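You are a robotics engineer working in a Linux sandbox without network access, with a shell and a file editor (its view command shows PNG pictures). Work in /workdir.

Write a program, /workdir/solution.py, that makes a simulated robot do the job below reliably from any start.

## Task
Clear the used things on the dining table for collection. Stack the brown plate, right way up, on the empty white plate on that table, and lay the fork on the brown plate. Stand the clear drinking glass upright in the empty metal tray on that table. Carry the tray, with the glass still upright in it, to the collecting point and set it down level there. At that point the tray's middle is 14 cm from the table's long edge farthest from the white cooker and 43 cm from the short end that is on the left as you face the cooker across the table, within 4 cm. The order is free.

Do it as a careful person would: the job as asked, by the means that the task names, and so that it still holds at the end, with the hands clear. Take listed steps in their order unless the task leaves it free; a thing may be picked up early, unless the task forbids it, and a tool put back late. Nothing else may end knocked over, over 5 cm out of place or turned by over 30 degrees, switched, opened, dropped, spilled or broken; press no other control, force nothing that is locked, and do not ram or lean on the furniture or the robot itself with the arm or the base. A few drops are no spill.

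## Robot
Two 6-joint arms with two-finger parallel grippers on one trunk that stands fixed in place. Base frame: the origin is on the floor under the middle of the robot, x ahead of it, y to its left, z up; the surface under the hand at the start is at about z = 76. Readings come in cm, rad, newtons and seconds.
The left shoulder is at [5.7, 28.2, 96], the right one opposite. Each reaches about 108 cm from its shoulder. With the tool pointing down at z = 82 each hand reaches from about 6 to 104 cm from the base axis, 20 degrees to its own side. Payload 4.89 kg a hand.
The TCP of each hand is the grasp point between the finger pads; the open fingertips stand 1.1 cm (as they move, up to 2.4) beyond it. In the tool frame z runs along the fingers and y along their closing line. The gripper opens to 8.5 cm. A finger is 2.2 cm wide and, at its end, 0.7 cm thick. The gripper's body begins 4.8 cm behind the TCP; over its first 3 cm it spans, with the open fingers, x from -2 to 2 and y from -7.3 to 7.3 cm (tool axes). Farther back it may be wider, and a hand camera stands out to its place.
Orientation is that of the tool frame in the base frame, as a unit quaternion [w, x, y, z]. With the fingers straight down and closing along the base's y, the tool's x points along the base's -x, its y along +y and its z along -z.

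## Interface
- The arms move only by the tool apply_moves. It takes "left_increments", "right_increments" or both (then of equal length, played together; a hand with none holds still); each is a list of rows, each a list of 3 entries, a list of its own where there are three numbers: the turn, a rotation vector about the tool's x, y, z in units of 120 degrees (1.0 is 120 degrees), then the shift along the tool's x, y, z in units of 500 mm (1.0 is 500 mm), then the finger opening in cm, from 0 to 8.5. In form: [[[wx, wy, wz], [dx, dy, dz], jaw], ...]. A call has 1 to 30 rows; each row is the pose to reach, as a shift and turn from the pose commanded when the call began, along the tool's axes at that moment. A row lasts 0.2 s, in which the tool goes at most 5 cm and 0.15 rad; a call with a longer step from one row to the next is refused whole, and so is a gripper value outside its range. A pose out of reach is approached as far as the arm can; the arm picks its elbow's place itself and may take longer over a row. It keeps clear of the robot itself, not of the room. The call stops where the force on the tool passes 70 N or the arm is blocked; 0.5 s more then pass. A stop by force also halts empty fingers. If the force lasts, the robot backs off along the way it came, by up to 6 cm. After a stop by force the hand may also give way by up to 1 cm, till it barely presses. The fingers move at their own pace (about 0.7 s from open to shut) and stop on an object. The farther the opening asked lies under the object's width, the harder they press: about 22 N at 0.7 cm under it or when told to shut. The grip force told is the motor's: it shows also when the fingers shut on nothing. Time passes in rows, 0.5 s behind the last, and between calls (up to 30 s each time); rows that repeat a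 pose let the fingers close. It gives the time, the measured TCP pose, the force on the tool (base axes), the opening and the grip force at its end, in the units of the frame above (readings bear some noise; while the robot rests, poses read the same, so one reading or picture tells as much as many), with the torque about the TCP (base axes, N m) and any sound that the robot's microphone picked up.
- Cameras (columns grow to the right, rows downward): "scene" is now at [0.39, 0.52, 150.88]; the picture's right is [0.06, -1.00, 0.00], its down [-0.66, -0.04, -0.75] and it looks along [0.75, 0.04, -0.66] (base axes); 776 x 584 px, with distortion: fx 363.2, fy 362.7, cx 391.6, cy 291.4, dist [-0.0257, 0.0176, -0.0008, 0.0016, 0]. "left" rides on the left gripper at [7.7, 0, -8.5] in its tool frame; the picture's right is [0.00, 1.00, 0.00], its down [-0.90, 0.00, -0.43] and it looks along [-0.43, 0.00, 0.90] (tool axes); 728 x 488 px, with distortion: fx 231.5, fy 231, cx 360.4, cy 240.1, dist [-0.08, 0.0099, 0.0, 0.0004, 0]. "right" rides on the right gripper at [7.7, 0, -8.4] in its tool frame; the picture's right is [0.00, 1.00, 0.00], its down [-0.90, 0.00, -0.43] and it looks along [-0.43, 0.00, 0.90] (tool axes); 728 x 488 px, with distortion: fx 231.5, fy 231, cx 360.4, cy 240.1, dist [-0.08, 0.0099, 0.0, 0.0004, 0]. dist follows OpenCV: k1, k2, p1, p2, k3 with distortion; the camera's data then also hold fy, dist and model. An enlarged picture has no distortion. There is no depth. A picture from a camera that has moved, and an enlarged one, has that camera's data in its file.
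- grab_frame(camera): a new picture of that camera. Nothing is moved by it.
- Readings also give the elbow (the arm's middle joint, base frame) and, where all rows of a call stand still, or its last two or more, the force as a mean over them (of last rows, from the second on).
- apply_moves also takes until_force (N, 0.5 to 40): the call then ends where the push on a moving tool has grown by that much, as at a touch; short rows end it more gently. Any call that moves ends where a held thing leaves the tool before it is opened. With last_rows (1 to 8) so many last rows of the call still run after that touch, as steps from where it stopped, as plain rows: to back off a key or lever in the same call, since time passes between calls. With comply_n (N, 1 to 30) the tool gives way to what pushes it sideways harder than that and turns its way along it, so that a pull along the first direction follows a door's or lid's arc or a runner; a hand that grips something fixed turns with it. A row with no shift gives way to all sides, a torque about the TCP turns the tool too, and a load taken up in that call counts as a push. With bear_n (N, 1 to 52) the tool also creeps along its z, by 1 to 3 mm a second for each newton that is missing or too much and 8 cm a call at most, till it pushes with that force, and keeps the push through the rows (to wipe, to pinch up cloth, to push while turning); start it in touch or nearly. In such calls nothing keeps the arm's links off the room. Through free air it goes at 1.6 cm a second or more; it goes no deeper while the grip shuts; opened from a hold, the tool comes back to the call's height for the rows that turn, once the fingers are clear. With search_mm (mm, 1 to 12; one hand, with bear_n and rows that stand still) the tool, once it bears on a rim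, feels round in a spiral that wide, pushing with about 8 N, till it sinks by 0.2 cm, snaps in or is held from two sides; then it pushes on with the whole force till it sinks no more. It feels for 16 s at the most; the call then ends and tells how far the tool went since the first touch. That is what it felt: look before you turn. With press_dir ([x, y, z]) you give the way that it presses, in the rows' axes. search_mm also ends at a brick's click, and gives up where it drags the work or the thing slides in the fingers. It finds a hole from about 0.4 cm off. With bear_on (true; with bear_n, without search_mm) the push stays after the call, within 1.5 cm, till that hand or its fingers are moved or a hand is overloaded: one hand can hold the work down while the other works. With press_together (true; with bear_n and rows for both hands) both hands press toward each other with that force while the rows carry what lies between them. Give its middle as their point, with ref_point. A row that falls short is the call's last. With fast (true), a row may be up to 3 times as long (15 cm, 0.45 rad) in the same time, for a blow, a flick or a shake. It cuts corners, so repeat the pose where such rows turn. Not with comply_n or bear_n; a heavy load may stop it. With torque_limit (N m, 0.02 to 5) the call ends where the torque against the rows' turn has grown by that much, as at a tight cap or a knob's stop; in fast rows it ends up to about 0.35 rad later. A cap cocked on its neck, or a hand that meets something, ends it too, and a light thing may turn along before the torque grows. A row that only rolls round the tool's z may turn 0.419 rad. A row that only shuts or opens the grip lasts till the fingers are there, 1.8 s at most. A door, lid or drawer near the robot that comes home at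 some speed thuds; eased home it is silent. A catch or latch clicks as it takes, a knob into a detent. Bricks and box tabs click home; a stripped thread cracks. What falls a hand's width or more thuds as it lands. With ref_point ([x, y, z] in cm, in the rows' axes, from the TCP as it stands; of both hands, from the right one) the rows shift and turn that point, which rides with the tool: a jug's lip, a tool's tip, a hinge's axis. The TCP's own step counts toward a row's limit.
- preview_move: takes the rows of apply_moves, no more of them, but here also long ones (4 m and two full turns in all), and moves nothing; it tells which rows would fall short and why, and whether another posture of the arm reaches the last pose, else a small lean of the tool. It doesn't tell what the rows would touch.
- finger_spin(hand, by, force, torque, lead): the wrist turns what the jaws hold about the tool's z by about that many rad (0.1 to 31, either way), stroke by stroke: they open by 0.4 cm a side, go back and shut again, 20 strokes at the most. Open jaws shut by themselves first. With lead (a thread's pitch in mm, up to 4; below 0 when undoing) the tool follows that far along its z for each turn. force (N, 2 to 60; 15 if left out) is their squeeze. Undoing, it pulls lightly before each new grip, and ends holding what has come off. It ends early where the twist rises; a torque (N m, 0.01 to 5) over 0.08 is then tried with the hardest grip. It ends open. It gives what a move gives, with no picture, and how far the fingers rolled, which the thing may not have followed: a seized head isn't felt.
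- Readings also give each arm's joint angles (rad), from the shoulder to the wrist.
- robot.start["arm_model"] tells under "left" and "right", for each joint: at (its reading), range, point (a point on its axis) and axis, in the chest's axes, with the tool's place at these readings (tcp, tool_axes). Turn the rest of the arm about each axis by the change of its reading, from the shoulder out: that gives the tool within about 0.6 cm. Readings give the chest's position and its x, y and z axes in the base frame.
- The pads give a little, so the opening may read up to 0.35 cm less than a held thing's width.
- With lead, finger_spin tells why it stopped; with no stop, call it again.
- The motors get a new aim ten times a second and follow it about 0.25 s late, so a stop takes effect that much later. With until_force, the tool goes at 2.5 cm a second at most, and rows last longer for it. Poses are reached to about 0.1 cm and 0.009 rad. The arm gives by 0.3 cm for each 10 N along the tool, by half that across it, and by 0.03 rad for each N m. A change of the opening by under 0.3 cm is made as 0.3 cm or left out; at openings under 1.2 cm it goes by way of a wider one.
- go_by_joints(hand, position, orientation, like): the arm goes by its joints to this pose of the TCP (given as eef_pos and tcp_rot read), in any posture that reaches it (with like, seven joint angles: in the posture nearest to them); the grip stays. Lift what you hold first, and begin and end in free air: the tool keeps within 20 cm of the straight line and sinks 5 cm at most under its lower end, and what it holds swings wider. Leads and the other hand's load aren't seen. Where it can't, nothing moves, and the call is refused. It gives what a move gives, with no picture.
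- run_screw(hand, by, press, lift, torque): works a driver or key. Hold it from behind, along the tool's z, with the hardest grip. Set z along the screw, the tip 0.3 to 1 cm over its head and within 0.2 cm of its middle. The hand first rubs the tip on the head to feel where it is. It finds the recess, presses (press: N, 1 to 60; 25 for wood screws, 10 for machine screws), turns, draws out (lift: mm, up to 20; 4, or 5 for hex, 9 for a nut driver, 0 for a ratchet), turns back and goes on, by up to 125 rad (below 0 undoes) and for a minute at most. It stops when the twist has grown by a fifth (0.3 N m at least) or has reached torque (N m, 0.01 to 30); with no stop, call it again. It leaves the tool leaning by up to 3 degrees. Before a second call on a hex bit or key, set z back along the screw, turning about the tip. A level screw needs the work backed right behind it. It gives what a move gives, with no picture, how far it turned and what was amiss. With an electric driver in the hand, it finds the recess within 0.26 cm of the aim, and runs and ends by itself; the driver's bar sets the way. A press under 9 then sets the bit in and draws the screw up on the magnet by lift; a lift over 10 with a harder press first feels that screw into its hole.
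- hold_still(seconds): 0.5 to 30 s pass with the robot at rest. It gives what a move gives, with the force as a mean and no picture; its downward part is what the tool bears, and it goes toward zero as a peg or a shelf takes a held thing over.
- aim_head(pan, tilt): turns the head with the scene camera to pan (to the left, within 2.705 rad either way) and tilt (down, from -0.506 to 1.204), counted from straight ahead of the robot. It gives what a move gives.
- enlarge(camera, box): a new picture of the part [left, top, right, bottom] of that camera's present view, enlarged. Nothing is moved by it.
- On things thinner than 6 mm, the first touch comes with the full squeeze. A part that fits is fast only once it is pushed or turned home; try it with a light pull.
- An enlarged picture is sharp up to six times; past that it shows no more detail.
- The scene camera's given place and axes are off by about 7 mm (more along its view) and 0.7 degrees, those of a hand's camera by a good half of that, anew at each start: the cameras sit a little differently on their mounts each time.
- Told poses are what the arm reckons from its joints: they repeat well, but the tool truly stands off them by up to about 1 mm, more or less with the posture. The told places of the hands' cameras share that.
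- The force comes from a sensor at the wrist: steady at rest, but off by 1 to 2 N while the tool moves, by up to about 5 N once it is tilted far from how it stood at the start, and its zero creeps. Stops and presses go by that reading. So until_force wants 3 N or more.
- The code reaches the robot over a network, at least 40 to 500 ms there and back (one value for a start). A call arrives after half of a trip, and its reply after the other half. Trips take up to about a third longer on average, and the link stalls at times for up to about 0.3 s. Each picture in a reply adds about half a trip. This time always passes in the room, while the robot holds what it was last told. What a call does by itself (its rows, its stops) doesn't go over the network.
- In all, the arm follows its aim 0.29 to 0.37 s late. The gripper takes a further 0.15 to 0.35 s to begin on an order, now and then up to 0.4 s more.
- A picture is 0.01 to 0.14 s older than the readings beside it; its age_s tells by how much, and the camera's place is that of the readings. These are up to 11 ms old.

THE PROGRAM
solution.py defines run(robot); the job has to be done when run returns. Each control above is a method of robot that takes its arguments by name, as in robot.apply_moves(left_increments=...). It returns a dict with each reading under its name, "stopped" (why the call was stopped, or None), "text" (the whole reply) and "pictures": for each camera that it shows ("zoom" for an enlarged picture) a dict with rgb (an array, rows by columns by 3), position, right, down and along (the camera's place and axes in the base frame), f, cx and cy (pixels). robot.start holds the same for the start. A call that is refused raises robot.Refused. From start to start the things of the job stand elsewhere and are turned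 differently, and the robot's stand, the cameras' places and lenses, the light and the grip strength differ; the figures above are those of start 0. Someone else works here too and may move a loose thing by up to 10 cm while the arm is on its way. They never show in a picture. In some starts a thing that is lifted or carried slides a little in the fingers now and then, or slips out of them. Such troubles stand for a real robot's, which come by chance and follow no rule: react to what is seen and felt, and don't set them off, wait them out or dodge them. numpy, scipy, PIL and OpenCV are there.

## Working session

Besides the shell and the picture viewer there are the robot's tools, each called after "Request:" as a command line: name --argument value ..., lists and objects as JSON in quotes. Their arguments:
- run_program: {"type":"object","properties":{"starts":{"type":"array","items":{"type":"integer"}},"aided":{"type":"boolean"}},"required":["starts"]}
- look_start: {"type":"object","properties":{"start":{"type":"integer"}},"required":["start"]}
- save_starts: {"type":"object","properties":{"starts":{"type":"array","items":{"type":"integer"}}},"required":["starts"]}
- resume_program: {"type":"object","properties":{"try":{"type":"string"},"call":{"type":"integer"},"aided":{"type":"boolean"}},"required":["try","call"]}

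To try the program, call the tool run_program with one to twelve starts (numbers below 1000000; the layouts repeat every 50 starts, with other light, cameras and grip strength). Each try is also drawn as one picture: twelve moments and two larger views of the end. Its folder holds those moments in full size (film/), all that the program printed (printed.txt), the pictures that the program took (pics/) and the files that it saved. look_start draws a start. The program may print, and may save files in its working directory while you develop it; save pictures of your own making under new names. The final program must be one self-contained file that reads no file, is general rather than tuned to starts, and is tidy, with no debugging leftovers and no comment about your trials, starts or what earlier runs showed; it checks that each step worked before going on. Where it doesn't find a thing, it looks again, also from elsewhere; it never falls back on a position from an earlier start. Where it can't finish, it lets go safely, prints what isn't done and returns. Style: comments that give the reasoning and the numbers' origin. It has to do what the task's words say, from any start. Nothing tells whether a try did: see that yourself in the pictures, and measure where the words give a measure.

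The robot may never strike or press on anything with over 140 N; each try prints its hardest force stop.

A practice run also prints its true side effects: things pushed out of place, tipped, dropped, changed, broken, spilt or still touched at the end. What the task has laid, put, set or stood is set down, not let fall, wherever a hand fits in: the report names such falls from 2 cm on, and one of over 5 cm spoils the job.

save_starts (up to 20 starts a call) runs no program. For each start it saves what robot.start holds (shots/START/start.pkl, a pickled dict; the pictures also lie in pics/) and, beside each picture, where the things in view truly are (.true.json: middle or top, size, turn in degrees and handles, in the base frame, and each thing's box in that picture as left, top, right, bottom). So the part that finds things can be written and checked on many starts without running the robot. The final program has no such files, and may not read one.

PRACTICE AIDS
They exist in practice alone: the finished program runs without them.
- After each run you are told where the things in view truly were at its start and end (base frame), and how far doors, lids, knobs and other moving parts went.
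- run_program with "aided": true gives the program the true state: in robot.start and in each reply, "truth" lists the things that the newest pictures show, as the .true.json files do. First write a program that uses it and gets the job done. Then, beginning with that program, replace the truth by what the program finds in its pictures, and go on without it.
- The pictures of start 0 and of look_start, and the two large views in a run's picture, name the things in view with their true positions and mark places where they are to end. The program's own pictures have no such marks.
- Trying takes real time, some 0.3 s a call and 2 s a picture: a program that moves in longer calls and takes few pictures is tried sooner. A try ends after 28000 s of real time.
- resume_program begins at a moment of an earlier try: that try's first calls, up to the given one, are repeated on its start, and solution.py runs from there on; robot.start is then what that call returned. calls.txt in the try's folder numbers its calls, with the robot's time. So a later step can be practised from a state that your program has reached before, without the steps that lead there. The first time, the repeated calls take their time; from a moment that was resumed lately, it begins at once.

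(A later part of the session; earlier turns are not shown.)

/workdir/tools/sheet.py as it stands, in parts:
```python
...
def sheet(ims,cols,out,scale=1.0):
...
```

```bash
cd /workdir && cat src/b_arm.py && cat src/d_plan.py
```

```text
# ---------------------------------------------------------------------------- the arms

def fingertip(jaw):
    """How far the fingertips stand beyond the TCP: they ride on links 5.75 cm long, which
    gives the stated 1.1 cm when open and 2.4 cm when shut."""
    return np.sqrt(5.75 ** 2 - (jaw / 2 - 0.55) ** 2) - 3.3


def gripper_balls(jaw):
    """The gripper and its camera as balls (x, y, z, radius) in the tool frame."""
    tip, half = fingertip(jaw), jaw / 2
    knuckle = (5.55 + 0.65 * (jaw / OPEN) ** 0.5, -6.4 - 2.4 * jaw / OPEN)
    outline = np.array([(half + 0.35, tip - 0.35, 0.35), (half + 0.6, tip - 3.0, 0.6),
                        (half + 2.55, tip - 5.1, 0.6), (*knuckle, 0.6)])
    side = np.vstack([np.linspace(a, b, 4) for a, b in zip(outline, outline[1:])])
    balls = [(x, sign * y, z, r) for y, z, r in side for sign in (-1, 1) for x in (-0.75, 0.75)]
    balls += [(0, y, -6.8, 2.0) for y in (-2.5, 0, 2.5)]
    balls += [(0, 0, z, 4.2) for z in (-10.5, -14, -17.5, -21, -24.2, -26.5)]
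    balls += [(8.2, 0, -9.7, 2.9)]
    return np.array(balls)


class Arm:
    """One arm: its kinematics (a UR type, solved in closed form with the elbow up) and moves."""

    def __init__(self, link, side):
        self.link, self.side = link, side
        self.sign = 1 if side == "left" else -1
        self.jaw = OPEN
        model = link.state["arm_model"][side]
        point, axis = np.array(model["point"]), np.array(model["axis"])
        self.limits = np.array(model["range"])[[0, 1, 3, 4, 5, 6]]
        self.base = point[0] + link.state["chest position"]

        def across(vector, direction):
            return np.linalg.norm(np.cross(vector, direction))

        self.upper = across(point[3] - point[1], axis[1])
        self.fore = across(point[4] - point[3], axis[1])
        self.sideways = (point[5] - point[0]) @ axis[1]
        self.wrist = across(point[6] - point[5], axis[6])
        self.tool = across(np.array(model["tcp"]) - point[5], axis[5])

    def reading(self, name):
        return self.link.state[f"{self.side}_{name}"]

    @property
    def pose(self):
        w, x, y, z = self.reading("tcp_rot")
        return shift(*self.reading("eef_pos")) @ spin(Rotation.from_quat([x, y, z, w]).as_rotvec())

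    @property
    def joints(self):
        return np.array(self.reading("joint angles"))[[0, 1, 3, 4, 5, 6]]

    @property
    def gap(self):
        return self.reading("finger_gap")

    def frames(self, q):
        """Poses of the shoulder, elbow, first wrist joint and TCP at the joint angles q."""
        q = np.degrees(q)
        shoulder = shift(*self.base) @ turn("z", -self.sign * q[0]) @ turn("y", q[1])
        elbow = shoulder @ shift(z=self.upper) @ turn("y", q[2])
        wrist = elbow @ shift(0, self.sideways, self.fore) @ turn("y", -q[3])
        tool = (wrist @ shift(x=self.wrist) @ turn("x", self.sign * (q[4] - 90))
                @ shift(z=-self.tool) @ turn("z", self.sign * q[5]) @ DOWN)
        return shoulder, elbow, wrist, tool

    def solve(self, pose):
        """Joint angles for a TCP pose, or None. The arm stays 1 cm short of full stretch, 0.12 rad
        off the joints' ends and 21 degrees off the wrist's singular posture, and a low wrist
        stays 19 cm ahead of the shoulder, clear of the robot's platform."""
        x, z = pose[:3, 0], pose[:3, 2]
        centre = pose[:3, 3] - self.tool * z - self.base
        distance = np.hypot(centre[0], centre[1])
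        if distance < 2 * abs(self.sideways):
            return None
        pan = np.arctan2(centre[1], centre[0]) - np.arcsin(self.sideways / distance)
        ahead = np.array([np.cos(pan), np.sin(pan), 0])
        left = np.array([-ahead[1], ahead[0], 0])
        if abs(z @ left) > 0.93:
            return None
        axis = np.cross(z, left)
        axis /= np.linalg.norm(axis)
        wrist = centre - self.wrist * axis
        out, up = wrist @ ahead, wrist[2]
        a, b = self.upper, self.fore
        if np.hypot(out, up) > a + b - 1.0 or (wrist[0] < 19 and up < 0):
            return None
        elbow = np.arccos((out ** 2 + up ** 2 - a * a - b * b) / (2 * a * b))
        lift = np.arctan2(out, up) - np.arctan2(b * np.sin(elbow), a + b * np.cos(elbow))
        pitch = np.arctan2(-axis[2], axis @ ahead)
        roll = np.arctan2(np.cross(axis, x) @ z, -axis @ x)
        q = np.array([-self.sign * pan, lift, elbow, lift + elbow - pitch,
                      np.pi / 2 + self.sign * np.arcsin(z @ left), self.sign * roll])
        inside = (q > self.limits[:, 0] + 0.12) & (q < self.limits[:, 1] - 0.12)
        return q if inside.all() else None

    def balls(self, q, jaw):
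        """The whole arm as balls (x, y, z, radius) in the base frame."""
        shoulder, elbow, wrist, tool = self.frames(q)
        balls = gripper_balls(jaw)
        balls[:, :3] = place(tool, balls[:, :3])
        s = self.sideways
        for frame, start, end, radius in ((wrist, (-2, 0, 0), (self.wrist, 0, 0), 4.3),
                                          (wrist, (0, 0, 0), (0, -1.1 * s, 0), 4.3),
                                          (elbow, (0, 0, 0), (0, 0, self.fore), 5.0),
                                          (elbow, (0, 0, 0), (0, 1.1 * s, 0), 6.5),
                                          (shoulder, (0, s, 0), (0, s, self.upper), 6.5)):
            count = int(np.linalg.norm(np.subtract(end, start)) / 3.5) + 2
            centres = place(frame, np.linspace(start, end, count))
            balls = np.vstack([balls, np.c_[centres, np.full(count, radius)]])
        return balls

    def rows(self, poses):
        """Poses as rows of apply_moves: turns in units of 120 degrees, shifts of 50 cm."""
        here = inv(self.pose)
        return [[(rotvec(here @ pose) / np.radians(120)).tolist(),
                 ((here @ pose)[:3, 3] / 50).tolist(), float(self.jaw)] for pose in poses]

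    def follow(self, corners, step=4.0, swing=7.0, **guard):
        """Go through the poses at up to step cm and swing degrees a row, with a gentle start
        and stop. False if the robot ended the move early."""
        corners = [self.pose] + list(corners)
        lengths = [max(np.linalg.norm(b[:3, 3] - a[:3, 3]) / step,
                       np.degrees(np.linalg.norm(rotvec(inv(a) @ b))) / swing, 1e-3)
                   for a, b in zip(corners, corners[1:])]
        along = np.r_[0, np.cumsum(lengths)]
        count = int(np.ceil(along[-1]))
        if count > 28:                                  # a call has 30 rows at most
            middle = np.interp(min(27, count / 2), along, range(len(corners)))
            k = int(middle)
            stop = blend(corners[k], corners[k + 1], middle - k)
            return (self.follow(corners[1:k + 1] + [stop], step, swing, **guard)
                    and self.follow(corners[k + 1:], step, swing, **guard))
        pace = np.ones(1) if count == 1 else np.r_[0.3, 0.7, np.ones(count - 2), 0.7, 0.3]
        at = np.interp(np.cumsum(pace) / pace.sum() * along[-1], along, range(len(corners)))
        index = np.minimum(at.astype(int), len(corners) - 2)
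        poses = [blend(corners[k], corners[k + 1], a - k) for k, a in zip(index, at)]
        reply = self.link.call("apply_moves", **{self.side + "_increments": self.rows(poses)}, **guard)
        return not reply["stopped"]

    def touch(self, pose, force):
        """Creep towards pose; True if something pushed back with that force on the way."""
        return not self.follow([pose], step=0.35, swing=2.0, until_force=force)

    def set_jaw(self, jaw, pose=None):
        """Open or shut the fingers, and wait the second that they take to start and arrive."""
        self.jaw = jaw
        rows = self.rows([self.pose if pose is None else pose] * 5)
        self.link.call("apply_moves", **{self.side + "_increments": rows})


class Link:
    """The robot's controls, and its newest readings."""

    def __init__(self, robot):
        self.robot = robot
        self.state = dict(robot.start)

    def call(self, control, **arguments):
        reply = getattr(self.robot, control)(**arguments)
        self.state.update(reply)
        return reply


# ---------------------------------------------------------------------------- planning

@dataclass(frozen=True)
class Handling:
    jaw: float          # opening on the way in and out: the thing's width and about 1 cm a side
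    held: tuple         # openings between which the fingers have the thing
    standoff: float     # the last look is taken from this far back along the fingers
    lift: float         # carrying height: clear of the table, yet low enough for a slip to be harmless


HANDLING = {
    "glass": Handling(OPEN, (5.9, 7.1), 5.5, 2.0),
    "brown": Handling(2.2, (0.2, 1.1), 4.0, 2.0),
    "fork": Handling(3.0, (0.9, 1.8), 4.0, 2.5),
    "tray": Handling(3.2, (0.18, 1.1), 5.0, 3.0),
}
RESTS_ON = {"glass": ("tray", TRAY_FLOOR), "brown": ("white", NESTED), "fork": ("brown", FORK_ON_PLATE)}
HOVER = 7.0             # the first look is taken from this much higher still
RIM_SLOPE = 24.0        # of a plate's rim; a pinched plate lines up with the pads
RIM_GRIP = 32.0         # the flattest slant at which the gripper's knuckles clear the table


def rim_grip(heading, slant):
    """One finger over and one under a plate's rim, their tips 2.3 cm in from its edge."""
    return (turn("z", heading) @ shift(-PLATE_R + 0.1, 0, PLATE_H - 0.1) @ leaning(90 - slant)
            @ turn("z", -90) @ shift(y=-0.3))


def grips(name):
    """The ways to take a thing: (cost, TCP in the thing's frame at the grasp, and once held)."""
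    if name == "glass":
        # By the straight band under its rim. Leaning the hand lengthens the arm's reach.
        for heading, lean in product(range(0, 360, 15), (15, 30, 45)):
            grip = turn("z", heading) @ shift(z=GLASS_H - 1.9) @ leaning(lean)
            yield lean / 30, grip, grip
    elif name == "brown":
        for heading in range(0, 360, 10):
            yield 0.0, rim_grip(heading, RIM_GRIP), rim_grip(heading, RIM_SLOPE)
    elif name == "fork":
        # By the handle near the balance point, the lowest fingertip corner 2 mm over the table.
        jaw = HANDLING[name].jaw
        for along, flip, lean, roll in product((-2, -4.5), (0, 180), (0, 12, -12, 24), (0, 8, -8)):
            rise = 0.2 + np.sin(np.radians([abs(lean), abs(roll)])) @ [1.1, jaw / 2 + 0.7]
            grip = (shift(along, 0, rise) @ turn("z", flip) @ turn("x", roll) @ leaning(lean)
                    @ shift(z=-fingertip(jaw)))
            yield abs(lean) / 20 + abs(roll) / 5 + abs(along + 2) / 2, grip, grip
    else:
        # Astride the middle of a wall, which flares by 8 degrees. A long wall has less leverage.
        for heading, flip, lean in product((90, 270, 0, 180), (90, -90), (0, 15, -15)):
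            half = (TRAY_W if heading % 180 else TRAY_L) / 2
            grip = (turn("z", heading) @ shift(0.3 - half, 0, TRAY_H - 0.8) @ leaning(8)
                    @ turn("z", flip) @ turn("y", lean))
            yield abs(lean) / 10 + (0 if heading % 180 else 4), grip, grip


def goals(name, world):
    """The poses in which a thing is where the task wants it, as (cost, pose)."""
    if name == "tray":
        # Lengthwise along the edge it is wholly on the table and clear of the plates.
        for yaw in (90, -90):
            yield 0.0, world["point"] @ turn("z", yaw)
        return
    below, rise = RESTS_ON[name]
    for yaw in range(0, 360, 15):
        yield 0.0, shift(*place(world[below], (0, 0, rise))) @ turn("z", yaw)


def stopovers(name, world):
    """Free places on the table within both arms' reach, for a thing that can't go at once."""
    taken = Obstacles(world, without=[name])
    for x, y, yaw in product((14, 22, 30), range(-84, -50, 8), range(0, 360, 30)):
        pose = world["corner"] @ level(x, y, 0, yaw)
        if apart(pose, world[name]) > 5 and taken.distance(place(pose, SURFACE[name])) > 4.5:
            yield x / 10, pose


def in_tray(world):
    glass = (inv(world["tray"]) @ world["glass"])[:3, 3]
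    return abs(glass[0]) < TRAY_L / 2 - 2.5 and abs(glass[1]) < TRAY_W / 2 - 2.5


def load_of(name, world):
    """The thing and what rides on it."""
    riders = name == "tray" and "glass" in world and in_tray(world)
    return [name, "glass"] if riders else [name]


class Obstacles:
    """All that stands on the table, but for the things named."""

    def __init__(self, world, without=()):
        points = [place(world[name], SURFACE[name]) for name in SURFACE
                  if name in world and name not in without]
        self.tree = cKDTree(np.vstack(points + [world["others"]]))

    def distance(self, points):
        return min(self.tree.query(points, distance_upper_bound=8)[0].min(), 8)

    def room(self, arm, q, jaw):
        """Least distance of the arm from them; 0 if it would dip into the table."""
        balls = arm.balls(q, jaw)
        if (balls[:, 2] - balls[:, 3] - 0.25 * np.maximum(balls[:, 3] - 1, 0)).min() < TABLE_Z - 0.1:
            return 0.0
        return min((self.tree.query(balls[:, :3], distance_upper_bound=12)[0] - balls[:, 3]).min(), 5)


@dataclass
class Plan:
    name: str
    arm: Arm
    grip: np.ndarray        # TCP in the thing's frame as the fingers shut, and as they open
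    hold: np.ndarray        # TCP in the thing's frame while it is carried
    goal: np.ndarray        # the thing's pose at the end
    final: bool             # False for a stopover


def backed_off(name, tcp):
    """The poses of the last and of the first look, for a grasp at tcp."""
    near = tcp @ shift(z=-HANDLING[name].standoff)
    return near, shift(z=HOVER) @ near


def strain(arm, name, tcp, obstacles):
    """Cost of working at tcp: for little room, a stretched arm or a twisted wrist."""
    postures = [arm.solve(pose) for pose in (tcp, *backed_off(name, tcp))]
    if any(q is None for q in postures) or np.ptp(postures, axis=0).max() > 1.5:
        return np.inf
    room = min(obstacles.room(arm, q, HANDLING[name].jaw) for q in postures[:2])
    if room < 0.3:
        return np.inf
    q = postures[0]
    return (2 / room + 4 * max(0.7 - q[2], 0) + 4 * max(q[2] - 2.4, 0) + 2 * max(q[3] - 3.7, 0)
            + 4 * max(q[0] - 0.6, 0) + 0.1 * q[5] ** 2 + 0.3 * (q[4] - np.pi / 2) ** 2)


def route(plan, start, world):
    """The lowest way from start to over the goal on which the load clears everything by 1.2 cm.
    Gives (cost, TCP poses), or None."""
    name, goal = plan.name, plan.goal
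    load = load_of(name, world)
    body = np.vstack([place(inv(world[name]) @ world[k], SURFACE[k]) for k in load])[::2]
    # What stands right beside the start or the goal (the mug's handle, by the white plate) is
    # passed closely whatever the height, so it gives no reason to carry higher.
    ends = cKDTree(np.vstack([place(start, body), place(goal, body)])[:, :2])
    others = world["others"][ends.query(world["others"][:, :2])[0] > 2.0]
    obstacles = Obstacles({**world, "others": others}, without=load)
    share = np.linspace(0, 1, int(max(apart(start, goal) / 2, 12)))
    across = np.cross([0, 0, 1], goal[:3, 3] - start[:3, 3]) / max(apart(start, goal), 10)
    found = []
    # Straight or in a bow to either side, turning all the way or only in the middle of it.
    for bow, (begin, end) in product((0, 6, -6, 12, -12), ((0, 1), (0.25, 0.75), (0, 0.5))):
        if found and min(f[0] for f in found) <= HANDLING[name].lift + abs(bow) / 12:
            break
        poses, heights = [], []
        for s in share:
            pose = blend(start, goal, np.clip((s - begin) / (end - begin), 0, 1))
            pose[:3, 3] = blend(start, goal, s)[:3, 3] + across * bow * np.sin(np.pi * s)
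            points = place(pose, body)
            rise = TABLE_Z + HANDLING[name].lift - points[:, 2].min()
            while obstacles.distance(points + [0, 0, rise]) < 1.2 and rise < 25:
                rise += 0.4
            poses.append(pose)
            heights.append(rise)
        # Climb ahead of an obstacle and come down after it, not at it.
        heights = uniform_filter1d(maximum_filter1d(heights, 5), 3)
        path = [shift(z=h) @ pose @ plan.hold for pose, h in zip(poses, heights)]
        postures = [plan.arm.solve(tcp) for tcp in path]
        if any(q is None for q in postures) or np.abs(np.diff(postures, axis=0)).max() > 0.8:
            continue
        if min(obstacles.room(plan.arm, q, HANDLING[name].held[1]) for q in postures) > 0.5:
            found.append(((heights.max() + heights.mean()) / 2 + abs(bow) / 12, path))
    return min(found, key=lambda f: f[0]) if found else None


def make_plan(name, world, arms, final=True):
    """The cheapest choice of arm, grip and end pose that has a route, or None."""
    thing = world[name]
    obstacles = Obstacles(world, without=[name])
    below = ["white"] if name == "brown" else ["brown", "white"] if name == "fork" else []
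    at_goal = Obstacles(world, without=load_of(name, world) + (below if final else []))
    picks = [(cost + strain(arm, name, thing @ grip, obstacles), arm, grip, hold)
             for arm in arms for cost, grip, hold in grips(name)]
    picks = sorted((p for p in picks if np.isfinite(p[0])), key=lambda p: p[0])
    ends = [(cost, pose) for cost, pose in (goals if final else stopovers)(name, world)
            if name != "tray" or at_goal.distance(place(pose, SURFACE[name])) > 0.5]
    options = []
    for pick_cost, arm, grip, hold in picks:
        if len(options) >= 30 and pick_cost > min(o[0] for o in options):
            break
        costs = [pick_cost + cost + 0.4 * np.linalg.norm(rotvec(inv(thing) @ goal))
                 + strain(arm, name, release_pose(name, goal, grip, final), at_goal)
                 for cost, goal in ends]
        options += [(costs[k], Plan(name, arm, grip, hold, ends[k][1], final))
                    for k in np.argsort(costs)[:2] if np.isfinite(costs[k])]
    best, tried = None, 0
    for cost, plan in sorted(options, key=lambda o: o[0])[:40]:
        way = route(plan, thing, world)
        if way and (best is None or cost + way[0] < best[0]):
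            best = (cost + way[0], plan)
        tried += best is not None
        if tried >= 4:
            break


def release_pose(name, goal, grip, final):
    """Where the TCP lets go. Over the white plate it stays higher, for the lower finger lies
    between the two rims: it is 0.7 cm thick, slanted, and should not drag the white plate."""
    return shift(z=1.3 if name == "brown" and final else 0) @ goal @ grip
```

```bash
cd /workdir && cat src/e_job.py && cat dev/truth_eyes.py && cat tools/logs.py tools/sheet.py tools/odd.py
```

```text
# ---------------------------------------------------------------------------- the job

WORDS = {"glass": "the glass is not upright in the tray",
         "brown": "the brown plate is not stacked on the white plate",
         "fork": "the fork is not on the brown plate",
         "tray": "the tray is not at the collecting point"}


def open_steps(world):
    """The steps that the survey doesn't show as done, in the order in which they are taken:
    the glass first, for it is tall and easily upset; the tray last, for the brown plate lies
    on the collecting point."""
    def both(a, b):
        return a in world and b in world

    done = {
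        "glass": both("glass", "tray") and in_tray(world) and tilt_of(world["glass"]) < 10,
        "brown": both("brown", "white") and apart(world["brown"], world["white"]) < 1.5,
        "fork": both("fork", "brown") and apart(world["fork"], world["brown"]) < 3.0,
        "tray": "tray" in world and apart(world["tray"], world["point"]) < 2.0,
    }
    return [name for name in done if not done[name]]


class Job:
    def __init__(self, robot):
        self.link = Link(robot)
        self.arms = [Arm(self.link, "left"), Arm(self.link, "right")]
        self.eyes = Eyes(self.link, self.arms)
        self.world = {}

    def run(self):
        for arm in self.arms:
            arm.follow([parking(arm)])
        for _ in range(14):
            self.world = self.eyes.survey()
            todo = open_steps(self.world)
            if not todo:
                return []
            plan = self.choose(todo)
            if plan is None:
                return todo
            self.carry_out(plan)
        return open_steps(self.eyes.survey())

    def choose(self, todo):
        waits_for = {"fork": "brown", "tray": "glass"}
        ready = [name for name in todo if waits_for.get(name) not in todo]
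        for final, name in product((True, False), ready):
            plan = make_plan(name, self.world, self.arms, final)
            if plan:
                return plan
        return None

    def carry_out(self, plan):
        arm, name = plan.arm, plan.name
        plan = self.approach(plan)
        if plan and self.take(plan) and self.carry(plan):
            self.set_down(plan)
        self.withdraw(arm, name)
        self.travel(arm, parking(arm), OPEN)

    def travel(self, arm, target, jaw):
        """Bring the empty hand to target, evenly in its joints, in an arch where things are near."""
        obstacles = Obstacles(self.world)
        start, end = arm.joints, arm.solve(target)
        share = np.linspace(0, 1, int(np.abs(end - start).max() / 0.1) + 3)[1:]
        arm.jaw = jaw
        best = None
        for arch in (0, 4, 8, 14):
            path = [shift(z=arch * np.sin(np.pi * s) ** 0.5) @ arm.frames(start + s * (end - start))[3]
                    for s in share[:-1]]
            postures = [arm.solve(pose) for pose in path] if arch else start + share[:-1, None] * (end - start)
            if all(q is not None for q in postures):
                room = min(obstacles.room(arm, q, OPEN) for q in postures)
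                if best is None or room > best[0] + 0.3:
                    best = (room, path)
                if room > 3:
                    break
        return arm.follow(best[1] + [target], step=4.5, swing=8.0)

    def approach(self, plan):
        arm, name = plan.arm, plan.name
        for _ in range(4):
            hover = backed_off(name, self.world[name] @ plan.grip)[1]
            self.travel(arm, hover, OPEN if name == "fork" else HANDLING[name].jaw)
            moved = self.look_at(arm, name, "hover")
            if moved is None:
                return None
            if moved < 3:
                arm.jaw = HANDLING[name].jaw
                arm.follow([backed_off(name, self.world[name] @ plan.grip)[0]], step=2.5)
                moved = self.look_at(arm, name, "near")
                if moved is not None and moved < 1:
                    return plan
                arm.follow([shift(z=HOVER) @ arm.pose])
                if moved is None:
                    return None
            plan = make_plan(name, self.world, [arm], plan.final)
            if plan is None:
                return None
        return None

    def look_at(self, arm, name, tag):
        seen = self.eyes.close(arm, name, self.world, tag)
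        if seen is None:
            return None
        ends = SURFACE[name][::7]
        moved = np.linalg.norm(place(seen, ends) - place(self.world[name], ends), axis=1).max()
        self.world[name] = seen
        return moved

    def take(self, plan):
        arm, name = plan.arm, plan.name
        tcp = self.world[name] @ plan.grip
        if not arm.follow([tcp @ shift(z=-3.0)], step=1.0, until_force=6):
            return False
        if not arm.follow([tcp], step=0.5, until_force=6):
            if np.linalg.norm(arm.pose[:3, 3] - tcp[:3, 3]) > 0.6:
                return False
        arm.set_jaw(0.0)
        self.eyes.note(arm, name, "shut")
        return self.holds(plan)

    def holds(self, plan):
        low, high = HANDLING[plan.name].held
        return low <= plan.arm.gap <= high

    def carry(self, plan):
        arm, name = plan.arm, plan.name
        if plan.final and name in RESTS_ON:
            below, rise = RESTS_ON[name]
        way = route(plan, self.world[name], self.world)
        if way is None:
            return False
        path = way[1]
        ok = arm.follow([shift(z=1.5) @ arm.pose, path[0]], step=1.2, swing=3.0)
        self.eyes.note(arm, name, "lifted")
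        half = len(path) // 2
        for k, part in enumerate((path[1:half], path[half:])):
            if not (ok and self.holds(plan)):
                return False
            ok = arm.follow(part, step=2.2, swing=5.0)
            self.eyes.note(arm, name, f"way{k}")
        if ok and plan.final and name in RESTS_ON:
            self.look_at(arm, below, "goal")
            plan.goal[:3, 3] = place(self.world[below], (0, 0, rise))
            over = plan.goal @ plan.hold
            over[2, 3] = arm.pose[2, 3]
            ok = arm.follow([over], step=1.5)
        return ok and self.holds(plan)

    def set_down(self, plan):
        arm, name = plan.arm, plan.name
        tcp = release_pose(name, plan.goal, plan.grip, plan.final)
        if name == "brown":
            arm.follow([shift(z=1.5) @ tcp], step=1.0, swing=3.0)
            arm.touch(tcp, 9)
        else:
            arm.follow([shift(z=1.5) @ tcp], step=0.5, until_force=4)
            arm.touch(shift(z=-1.5) @ tcp, 4)
        self.eyes.note(arm, name, "down")
        self.world[name] = plan.goal

    def withdraw(self, arm, name):
        if name == "brown" and arm.jaw == 0:
            arm.set_jaw(1.5, arm.pose @ shift(y=-0.55))
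        else:
            arm.set_jaw(HANDLING[name].jaw)
        near, hover = backed_off(name, arm.pose)
        arm.follow([near], step=0.8)
        self.eyes.note(arm, name, "out")
        arm.follow([hover])


def parking(arm):
    """Out of the head camera's way, with the hand camera over that side's table corner."""
    return shift(52, 52 * arm.sign, 108) @ DOWN


def run(robot):
    left_over = Job(robot).run()
    for name in left_over:
        print("Not done:", WORDS[name])
    if not left_over:
        print("Done.")


import pickle
def _p(*a): print(*a,file=open('notes.txt','a'))
_LOG=[]; _N=[0]
_call=Link.call
def _logged(self,control,**kw):
    _N[0]+=1
    r=_call(self,control,**kw)
    e={k:v for k,v in r.items() if k not in('pictures',)}
    e['n']=_N[0]; e['control']=control; e['kw']={k:(v if 'increments' not in k else len(v)) for k,v in kw.items()}
    e['cams']={c:{k:v for k,v in p.items() if k!='rgb'} for c,p in r.get('pictures',{}).items()}
    e['tag']=getattr(self,'tag',None)
    e['state']={k:v for k,v in self.state.items() if k not in('pictures','truth','text','arm_model')}
    _LOG.append(e); pickle.dump(_LOG,open('log.pkl','wb'))
    if r.get('stopped') and 'as much as was asked' not in r['stopped']: _p('  STOP',_N[0],r['stopped'][:90])
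    return r
Link.call=_logged
def _others(o):
    P=[]
    for z in np.arange(0,9.3,1): P.append(circle(3.9,76+z)+[84.9,44.1,0]); P.append([[88.65,37.6,76+z]])
    for z in np.arange(0,13.1,1): P.append(rounded_box(22,35,2,76+z)+[108,0,0])
    for z in np.arange(0,15.1,1): P.append(circle(5.5,76+z)+[106,-32,0])
    for z in np.arange(0,6.1,1): P.append(circle(4+z/2,76+z)+[94,-50,0])
    return np.vstack(P)+[o[0],o[1],0]
def _things(r):
    T=r['truth']; T=T if isinstance(T,list) else T['things']
    out={}; pl=[t for t in T if t['name']=='plate']
    for t in T:
        k={'fork':'fork','glass':'glass','baking tin':'tray','dinner place':'place'}.get(t['name'])
        if k: out[k]=t
    if len(pl)==2: out['brown'],out['white']=pl
    return out
class Eyes:
    def __init__(s,link,arms): s.link=link; s.arms=arms; s.first=True; s.T={}
    def zoom(s,P,half,tag):
        c=s.scene; d=np.asarray(P)-c['position']; u=c['cx']+c['f']*(d@c['right'])/(d@c['along']); v=c['cy']+c['f']*(d@c['down'])/(d@c['along'])
        h=half*c['f']/(d@c['along']); s.link.tag=tag
        r=s.link.call('enlarge',camera='scene',box=[int(u-h),int(v-h*.75),int(u+h),int(v+h*.75)]); s.take(r,tag); return r
    def take(s,r,tag):
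        for k,t in _things(r).items():
            if k in s.T and k!='place' and k!=getattr(s,'cur',None) and not (k=='glass' and getattr(s,'cur',None)=='tray'):
                d=np.linalg.norm(np.array(t['centre'])-s.T[k]['centre'])
                if d>0.8: _p('  MOVED',k,tag,s.T[k]['centre'],s.T[k]['yaw'],'->',t['centre'],t['yaw'],t['tilt'])
            s.T[k]=t
    def pose(s,k):
        t=s.T[k]; return level(*t['centre'][:2],t['centre'][2]-t['size'][2]/2,t['yaw'])
    def survey(s):
        s.link.tag='survey'; s.cur=None
        if s.first:
            s.link.call('aim_head',pan=0.0,tilt=0.8)
            s.link.tag='park'
            for a in('left','right'): s.take(s.link.call('grab_frame',camera=a),'park')
            s.link.tag='survey'
            r=s.link.call('grab_frame',camera='scene'); s.scene=r['pictures']['scene']; s.take(r,'survey'); s.first=False
        s.zoom([70,24,76],36,'survey'); s.zoom([70,-24,76],36,'survey')
        w={k:s.pose(k) for k in s.T if k!='place'}
        _p('survey',_N[0],{k:(t['centre'],t['tilt']) for k,t in s.T.items() if k!='place' and t['tilt']>4})
        o=np.array(s.T['place']['top'][:2])-[65,30]
        w['others']=_others(o); w['corner']=level(48+o[0],65+o[1],76); w['point']=w['corner']@shift(14,-43)
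        return w
    def close(s,arm,name,world,tag):
        s.link.tag=f'{name}:{tag}'
        if tag!='goal': s.cur=None
        s.take(s.link.call('grab_frame',camera=arm.side),s.link.tag)
        P=s.pose(name)
        if name in('glass','brown','white'): P[:3,:3]=world[name][:3,:3]
        return P
    def note(s,arm,name,tag):
        s.cur=name
        if tag in('shut',): return
        s.zoom(arm.pose[:3,3],24,f'{name}:{tag}')
        if tag in('lifted','way0') or name=='tray': s.take(s.link.call('grab_frame',camera=arm.side),tag)
        t=s.T[name]; rel=(inv(arm.pose)@np.r_[t['centre'],1])[:3]
        _p(name,tag,_N[0],'t',s.link.state['clock'],'rel',np.round(rel,1),'tilt',t['tilt'],'gap',arm.gap,'Fz',arm.reading('force')[2])
import pickle,cv2,numpy as np,glob
def log(run): return pickle.load(open(f'/workdir/runs/{run}/log.pkl','rb'))
def pics(run,pred=lambda e:True):
    out=[]
    for e in log(run):
        for c,cam in e['cams'].items():
            if pred(e):
                d=dict(cam); d['rgb']=cv2.imread(f"/workdir/runs/{run}/pics/{e['n']:03d}_{c}.png")[...,::-1].copy(); d['cam']=c; d['e']=e; out.append(d)
    return out
def label(p):
    i=p['rgb'][...,::-1].copy(); cv2.putText(i,f"{p['e']['n']} {p['e']['tag']}",(5,28),0,0.9,(0,255,255),2); return i
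import sys,cv2,numpy as np
def sheet(ims,cols,out,scale=1.0):
    ims=[cv2.resize(i,None,fx=scale,fy=scale,interpolation=cv2.INTER_AREA) if scale!=1 else i for i in ims]
    h=max(i.shape[0] for i in ims); w=max(i.shape[1] for i in ims)
    rows=(len(ims)+cols-1)//cols
    S=np.zeros((rows*h,cols*w,3),np.uint8)
    for k,i in enumerate(ims):
        S[k//cols*h:k//cols*h+i.shape[0],k%cols*w:k%cols*w+i.shape[1]]=i
    cv2.imwrite(out,S)
import sys,re,glob,numpy as np
for d in sorted(glob.glob(f'/workdir/runs/{sys.argv[1]}_start*'),key=lambda d:int(d.split('start')[1])):
    print('==',d.split('/')[-1]); prev=None
    for l in open(d+'/notes.txt'):
        l=l.rstrip()
        m=re.match(r'(\w+) (\w+) (\d+) t \S+ rel \[(.*?)\] tilt (\d+)',l)
        if not m:
            if not l.endswith('{}'): print(l[:200])
            continue
        rel=np.array(m[4].split(),float)
        if m[2]=='lifted': prev=None
        if (m[2]!='out' and prev is not None and np.linalg.norm(rel-prev)>(0.45 if m[2]!='down' else 0.8)) or int(m[5])>(6 if m[2]=='down' else 3): print(l,'' if prev is None else np.round(rel-prev,1))
        prev=rel
```

```bash
cd /workdir && ls runs/010_start11 runs/010_start11/pics | head -120; head -50 runs/010_start11/calls.txt; cat runs/010_start11/notes.txt | tail -12; cat runs/010_start11/printed.txt
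```

```text
runs/010_start11:
calls.txt
film
film.png
log.pkl
notes.txt
pics
printed.txt
solution.py

runs/010_start11/pics:
000_left.json
000_left.png
000_right.json
000_right.png
000_scene.json
000_scene.png
005_left.json
005_left.png
006_right.json
006_right.png
007_scene.json
007_scene.png
008_zoom.json
008_zoom.png
009_zoom.json
009_zoom.png
012_left.json
012_left.png
014_left.json
014_left.png
021_zoom.json
021_zoom.png
022_left.json
022_left.png
025_zoom.json
025_zoom.png
026_left.json
026_left.png
029_zoom.json
029_zoom.png
030_left.json
030_left.png
035_zoom.json
035_zoom.png
039_zoom.json
039_zoom.png
043_zoom.json
043_zoom.png
044_zoom.json
044_zoom.png
047_left.json
047_left.png
049_left.json
049_left.png
056_zoom.json
056_zoom.png
057_left.json
057_left.png
059_zoom.json
059_zoom.png
060_left.json
060_left.png
063_zoom.json
063_zoom.png
064_left.json
064_left.png
069_zoom.json
069_zoom.png
073_zoom.json
073_zoom.png
078_zoom.json
078_zoom.png
079_zoom.json
079_zoom.png
082_left.json
082_left.png
084_left.json
084_left.png
090_zoom.json
090_zoom.png
091_left.json
091_left.png
094_zoom.json
094_zoom.png
095_left.json
095_left.png
097_zoom.json
097_zoom.png
098_left.json
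098_left.png
103_zoom.json
103_zoom.png
107_zoom.json
107_zoom.png
111_zoom.json
111_zoom.png
112_zoom.json
112_zoom.png
114_left.json
114_left.png
117_left.json
117_left.png
123_zoom.json
123_zoom.png
124_left.json
124_left.png
126_zoom.json
126_zoom.png
127_left.json
127_left.png
130_zoom.json
130_zoom.png
131_left.json
131_left.png
134_zoom.json
134_zoom.png
135_left.json
135_left.png
139_zoom.json
1 2.4 s apply_moves
2 5.4 s apply_moves
3 6.9 s aim_head
4 7.4 s grab_frame
5 8.1 s grab_frame
6 8.7 s grab_frame
7 9.4 s enlarge
8 10.1 s enlarge
9 15.7 s apply_moves
10 16.1 s grab_frame
11 18.4 s apply_moves
12 18.8 s grab_frame
13 21.3 s apply_moves
14 24.2 s apply_moves
15 26.9 s apply_moves
16 29.0 s apply_moves
17 29.5 s enlarge
18 30.1 s grab_frame
19 33.6 s apply_moves
20 34.0 s enlarge
21 34.7 s grab_frame
22 38.6 s apply_moves
23 39.1 s enlarge
24 39.7 s grab_frame
25 41.3 s apply_moves
26 43.4 s apply_moves
27 46.1 s apply_moves
28 46.6 s enlarge
29 49.6 s apply_moves
30 52.4 s apply_moves
31 52.9 s enlarge
32 55.1 s apply_moves
33 60.6 s apply_moves
34 61.1 s enlarge
35 61.7 s enlarge
36 66.1 s apply_moves
37 66.5 s grab_frame
38 68.9 s apply_moves
39 69.4 s grab_frame
40 71.0 s apply_moves
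41 73.9 s apply_moves
42 76.7 s apply_moves
43 79.1 s apply_moves
44 79.6 s enlarge
45 80.2 s grab_frame
46 83.0 s apply_moves
47 83.5 s enlarge
48 84.2 s grab_frame
49 87.1 s apply_moves
50 87.6 s enlarge
fork lifted 72 t 125.4 rel [ 1.9 -0.   2. ] tilt 1 gap 1.41 Fz -0.6
fork way0 75 t 129.6 rel [1.9 0.  2.1] tilt 0 gap 1.41 Fz -0.1
fork way1 77 t 134.4 rel [ 1.9 -0.   2. ] tilt 1 gap 1.41 Fz 0.3
fork down 82 t 141.6 rel [ 1.9 -0.   2. ] tilt 0 gap 1.41 Fz 0.4
fork out 85 t 147.7 rel [ 1.9 -0.   6.1] tilt 2 gap 2.94 Fz -0.3
survey 89 {}
tray lifted 99 t 174.0 rel [-0.  -9.   2.8] tilt 0 gap 0.29 Fz -3.4
tray way0 102 t 179.8 rel [ 0.  -9.   3.2] tilt 1 gap 0.29 Fz -3.5
tray way1 105 t 186.0 rel [ 0.  -8.9  3.3] tilt 1 gap 0.29 Fz -3.7
tray down 109 t 191.5 rel [-0.  -8.9  3.2] tilt 0 gap 0.29 Fz -3.0
tray out 113 t 198.2 rel [-0.1 -8.9  8.3] tilt 0 gap 3.2 Fz -0.2
survey 117 {}
Done.
```

```bash
cd /workdir && cat > tools/logs.py <<'EOF'
import pickle,cv2,numpy as np,glob,os
def log(run): return pickle.load(open(f'/workdir/runs/{run}/log.pkl','rb'))
def pics(run,pred=lambda e:True,load=True):
    files=sorted(f for f in glob.glob(f'/workdir/runs/{run}/pics/*.png') if not os.path.basename(f).startswith('000_'))
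    out=[];k=0
    for e in log(run):
        for c,cam in e['cams'].items():
            f=files[k];k+=1
            assert f.endswith(c+'.png'),(f,c)
            if pred(e):
                d=dict(cam); d['file']=f
                if load: d['rgb']=cv2.imread(f)[...,::-1].copy()
                d['cam']=c; d['e']=e; out.append(d)
    return out
def label(p):
    i=p['rgb'][...,::-1].copy(); cv2.putText(i,f"{p['e']['n']} {p['e']['tag']}",(5,28),0,0.9,(0,255,255),2); return i
EOF
python3 - <<'EOF'
import sys; sys.path.insert(0,'tools')
from logs import *; from sheet import *
P=pics('010_start11',lambda e:e['n']>=88)
print([(p['e']['n'],p['e']['tag']) for p in P])
sheet([label(p) for p in P[1:10]],3,'view/a.png',0.75)
EOF
```

```text
[(88, 'survey'), (89, 'survey'), (91, 'tray:hover'), (93, 'tray:near'), (98, 'tray:lifted'), (99, 'tray:lifted'), (101, 'tray:way0'), (102, 'tray:way0'), (104, 'tray:way1'), (105, 'tray:way1'), (108, 'tray:down'), (109, 'tray:down'), (112, 'tray:out'), (113, 'tray:out'), (116, 'survey'), (117, 'survey')]
```

View /workdir/view/a.png

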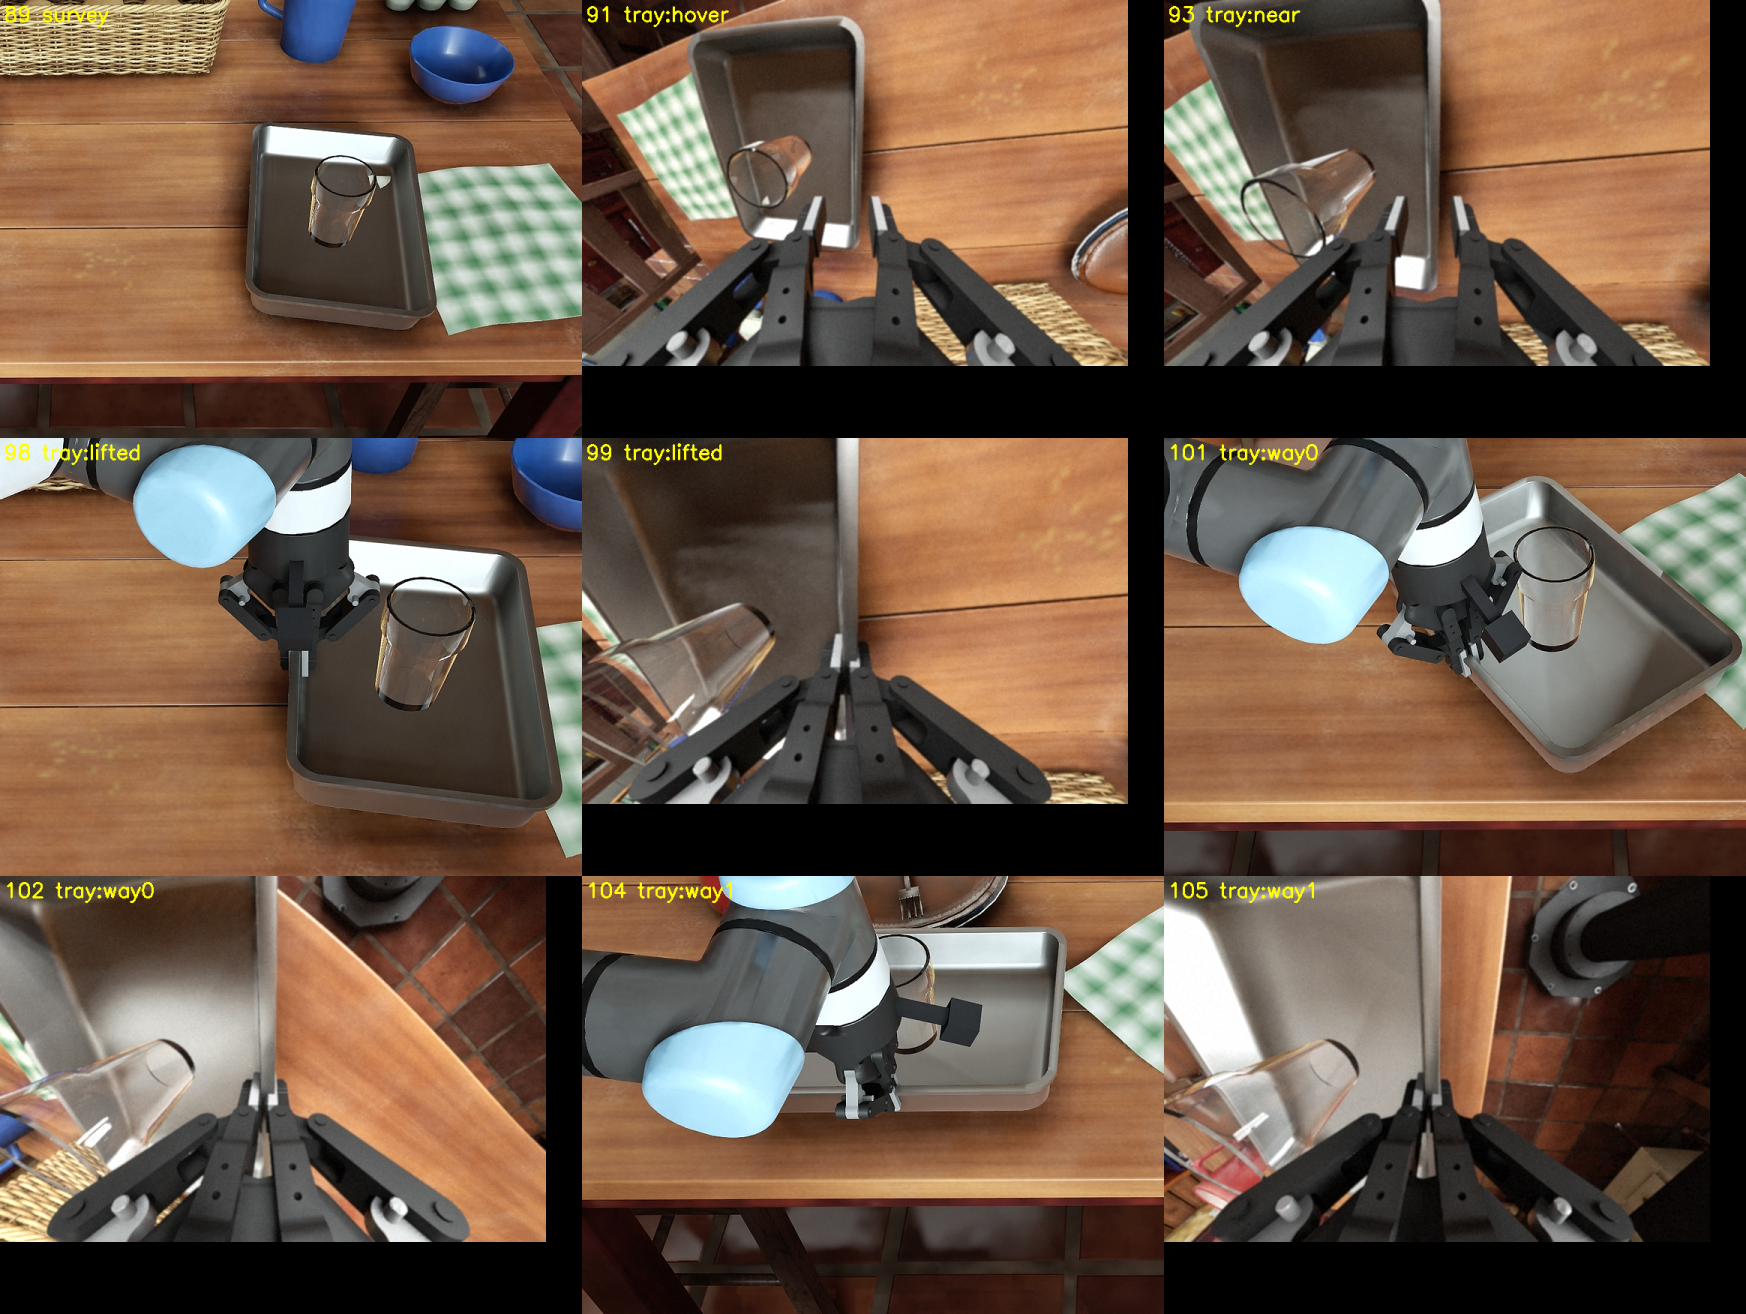

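```bash
cd /workdir && python3 - <<'EOF'
import sys; sys.path.insert(0,'tools')
from logs import *; from sheet import *
ims=[]
for s in (1,2,4,5,8,13,6,7,9,10,12):
    P=pics(f'010_start{s}',lambda e:e['tag']=='survey' and e['control']=='enlarge',load=False)
    p=P[-3]; i=cv2.imread(p['file']); cv2.putText(i,f"start {s}",(5,28),0,0.9,(0,255,255),2); ims.append(i)
sheet(ims[:6],3,'view/a.png',0.8); sheet(ims[6:],3,'view/b.png',0.8)
EOF
```

```text
(no output)
```

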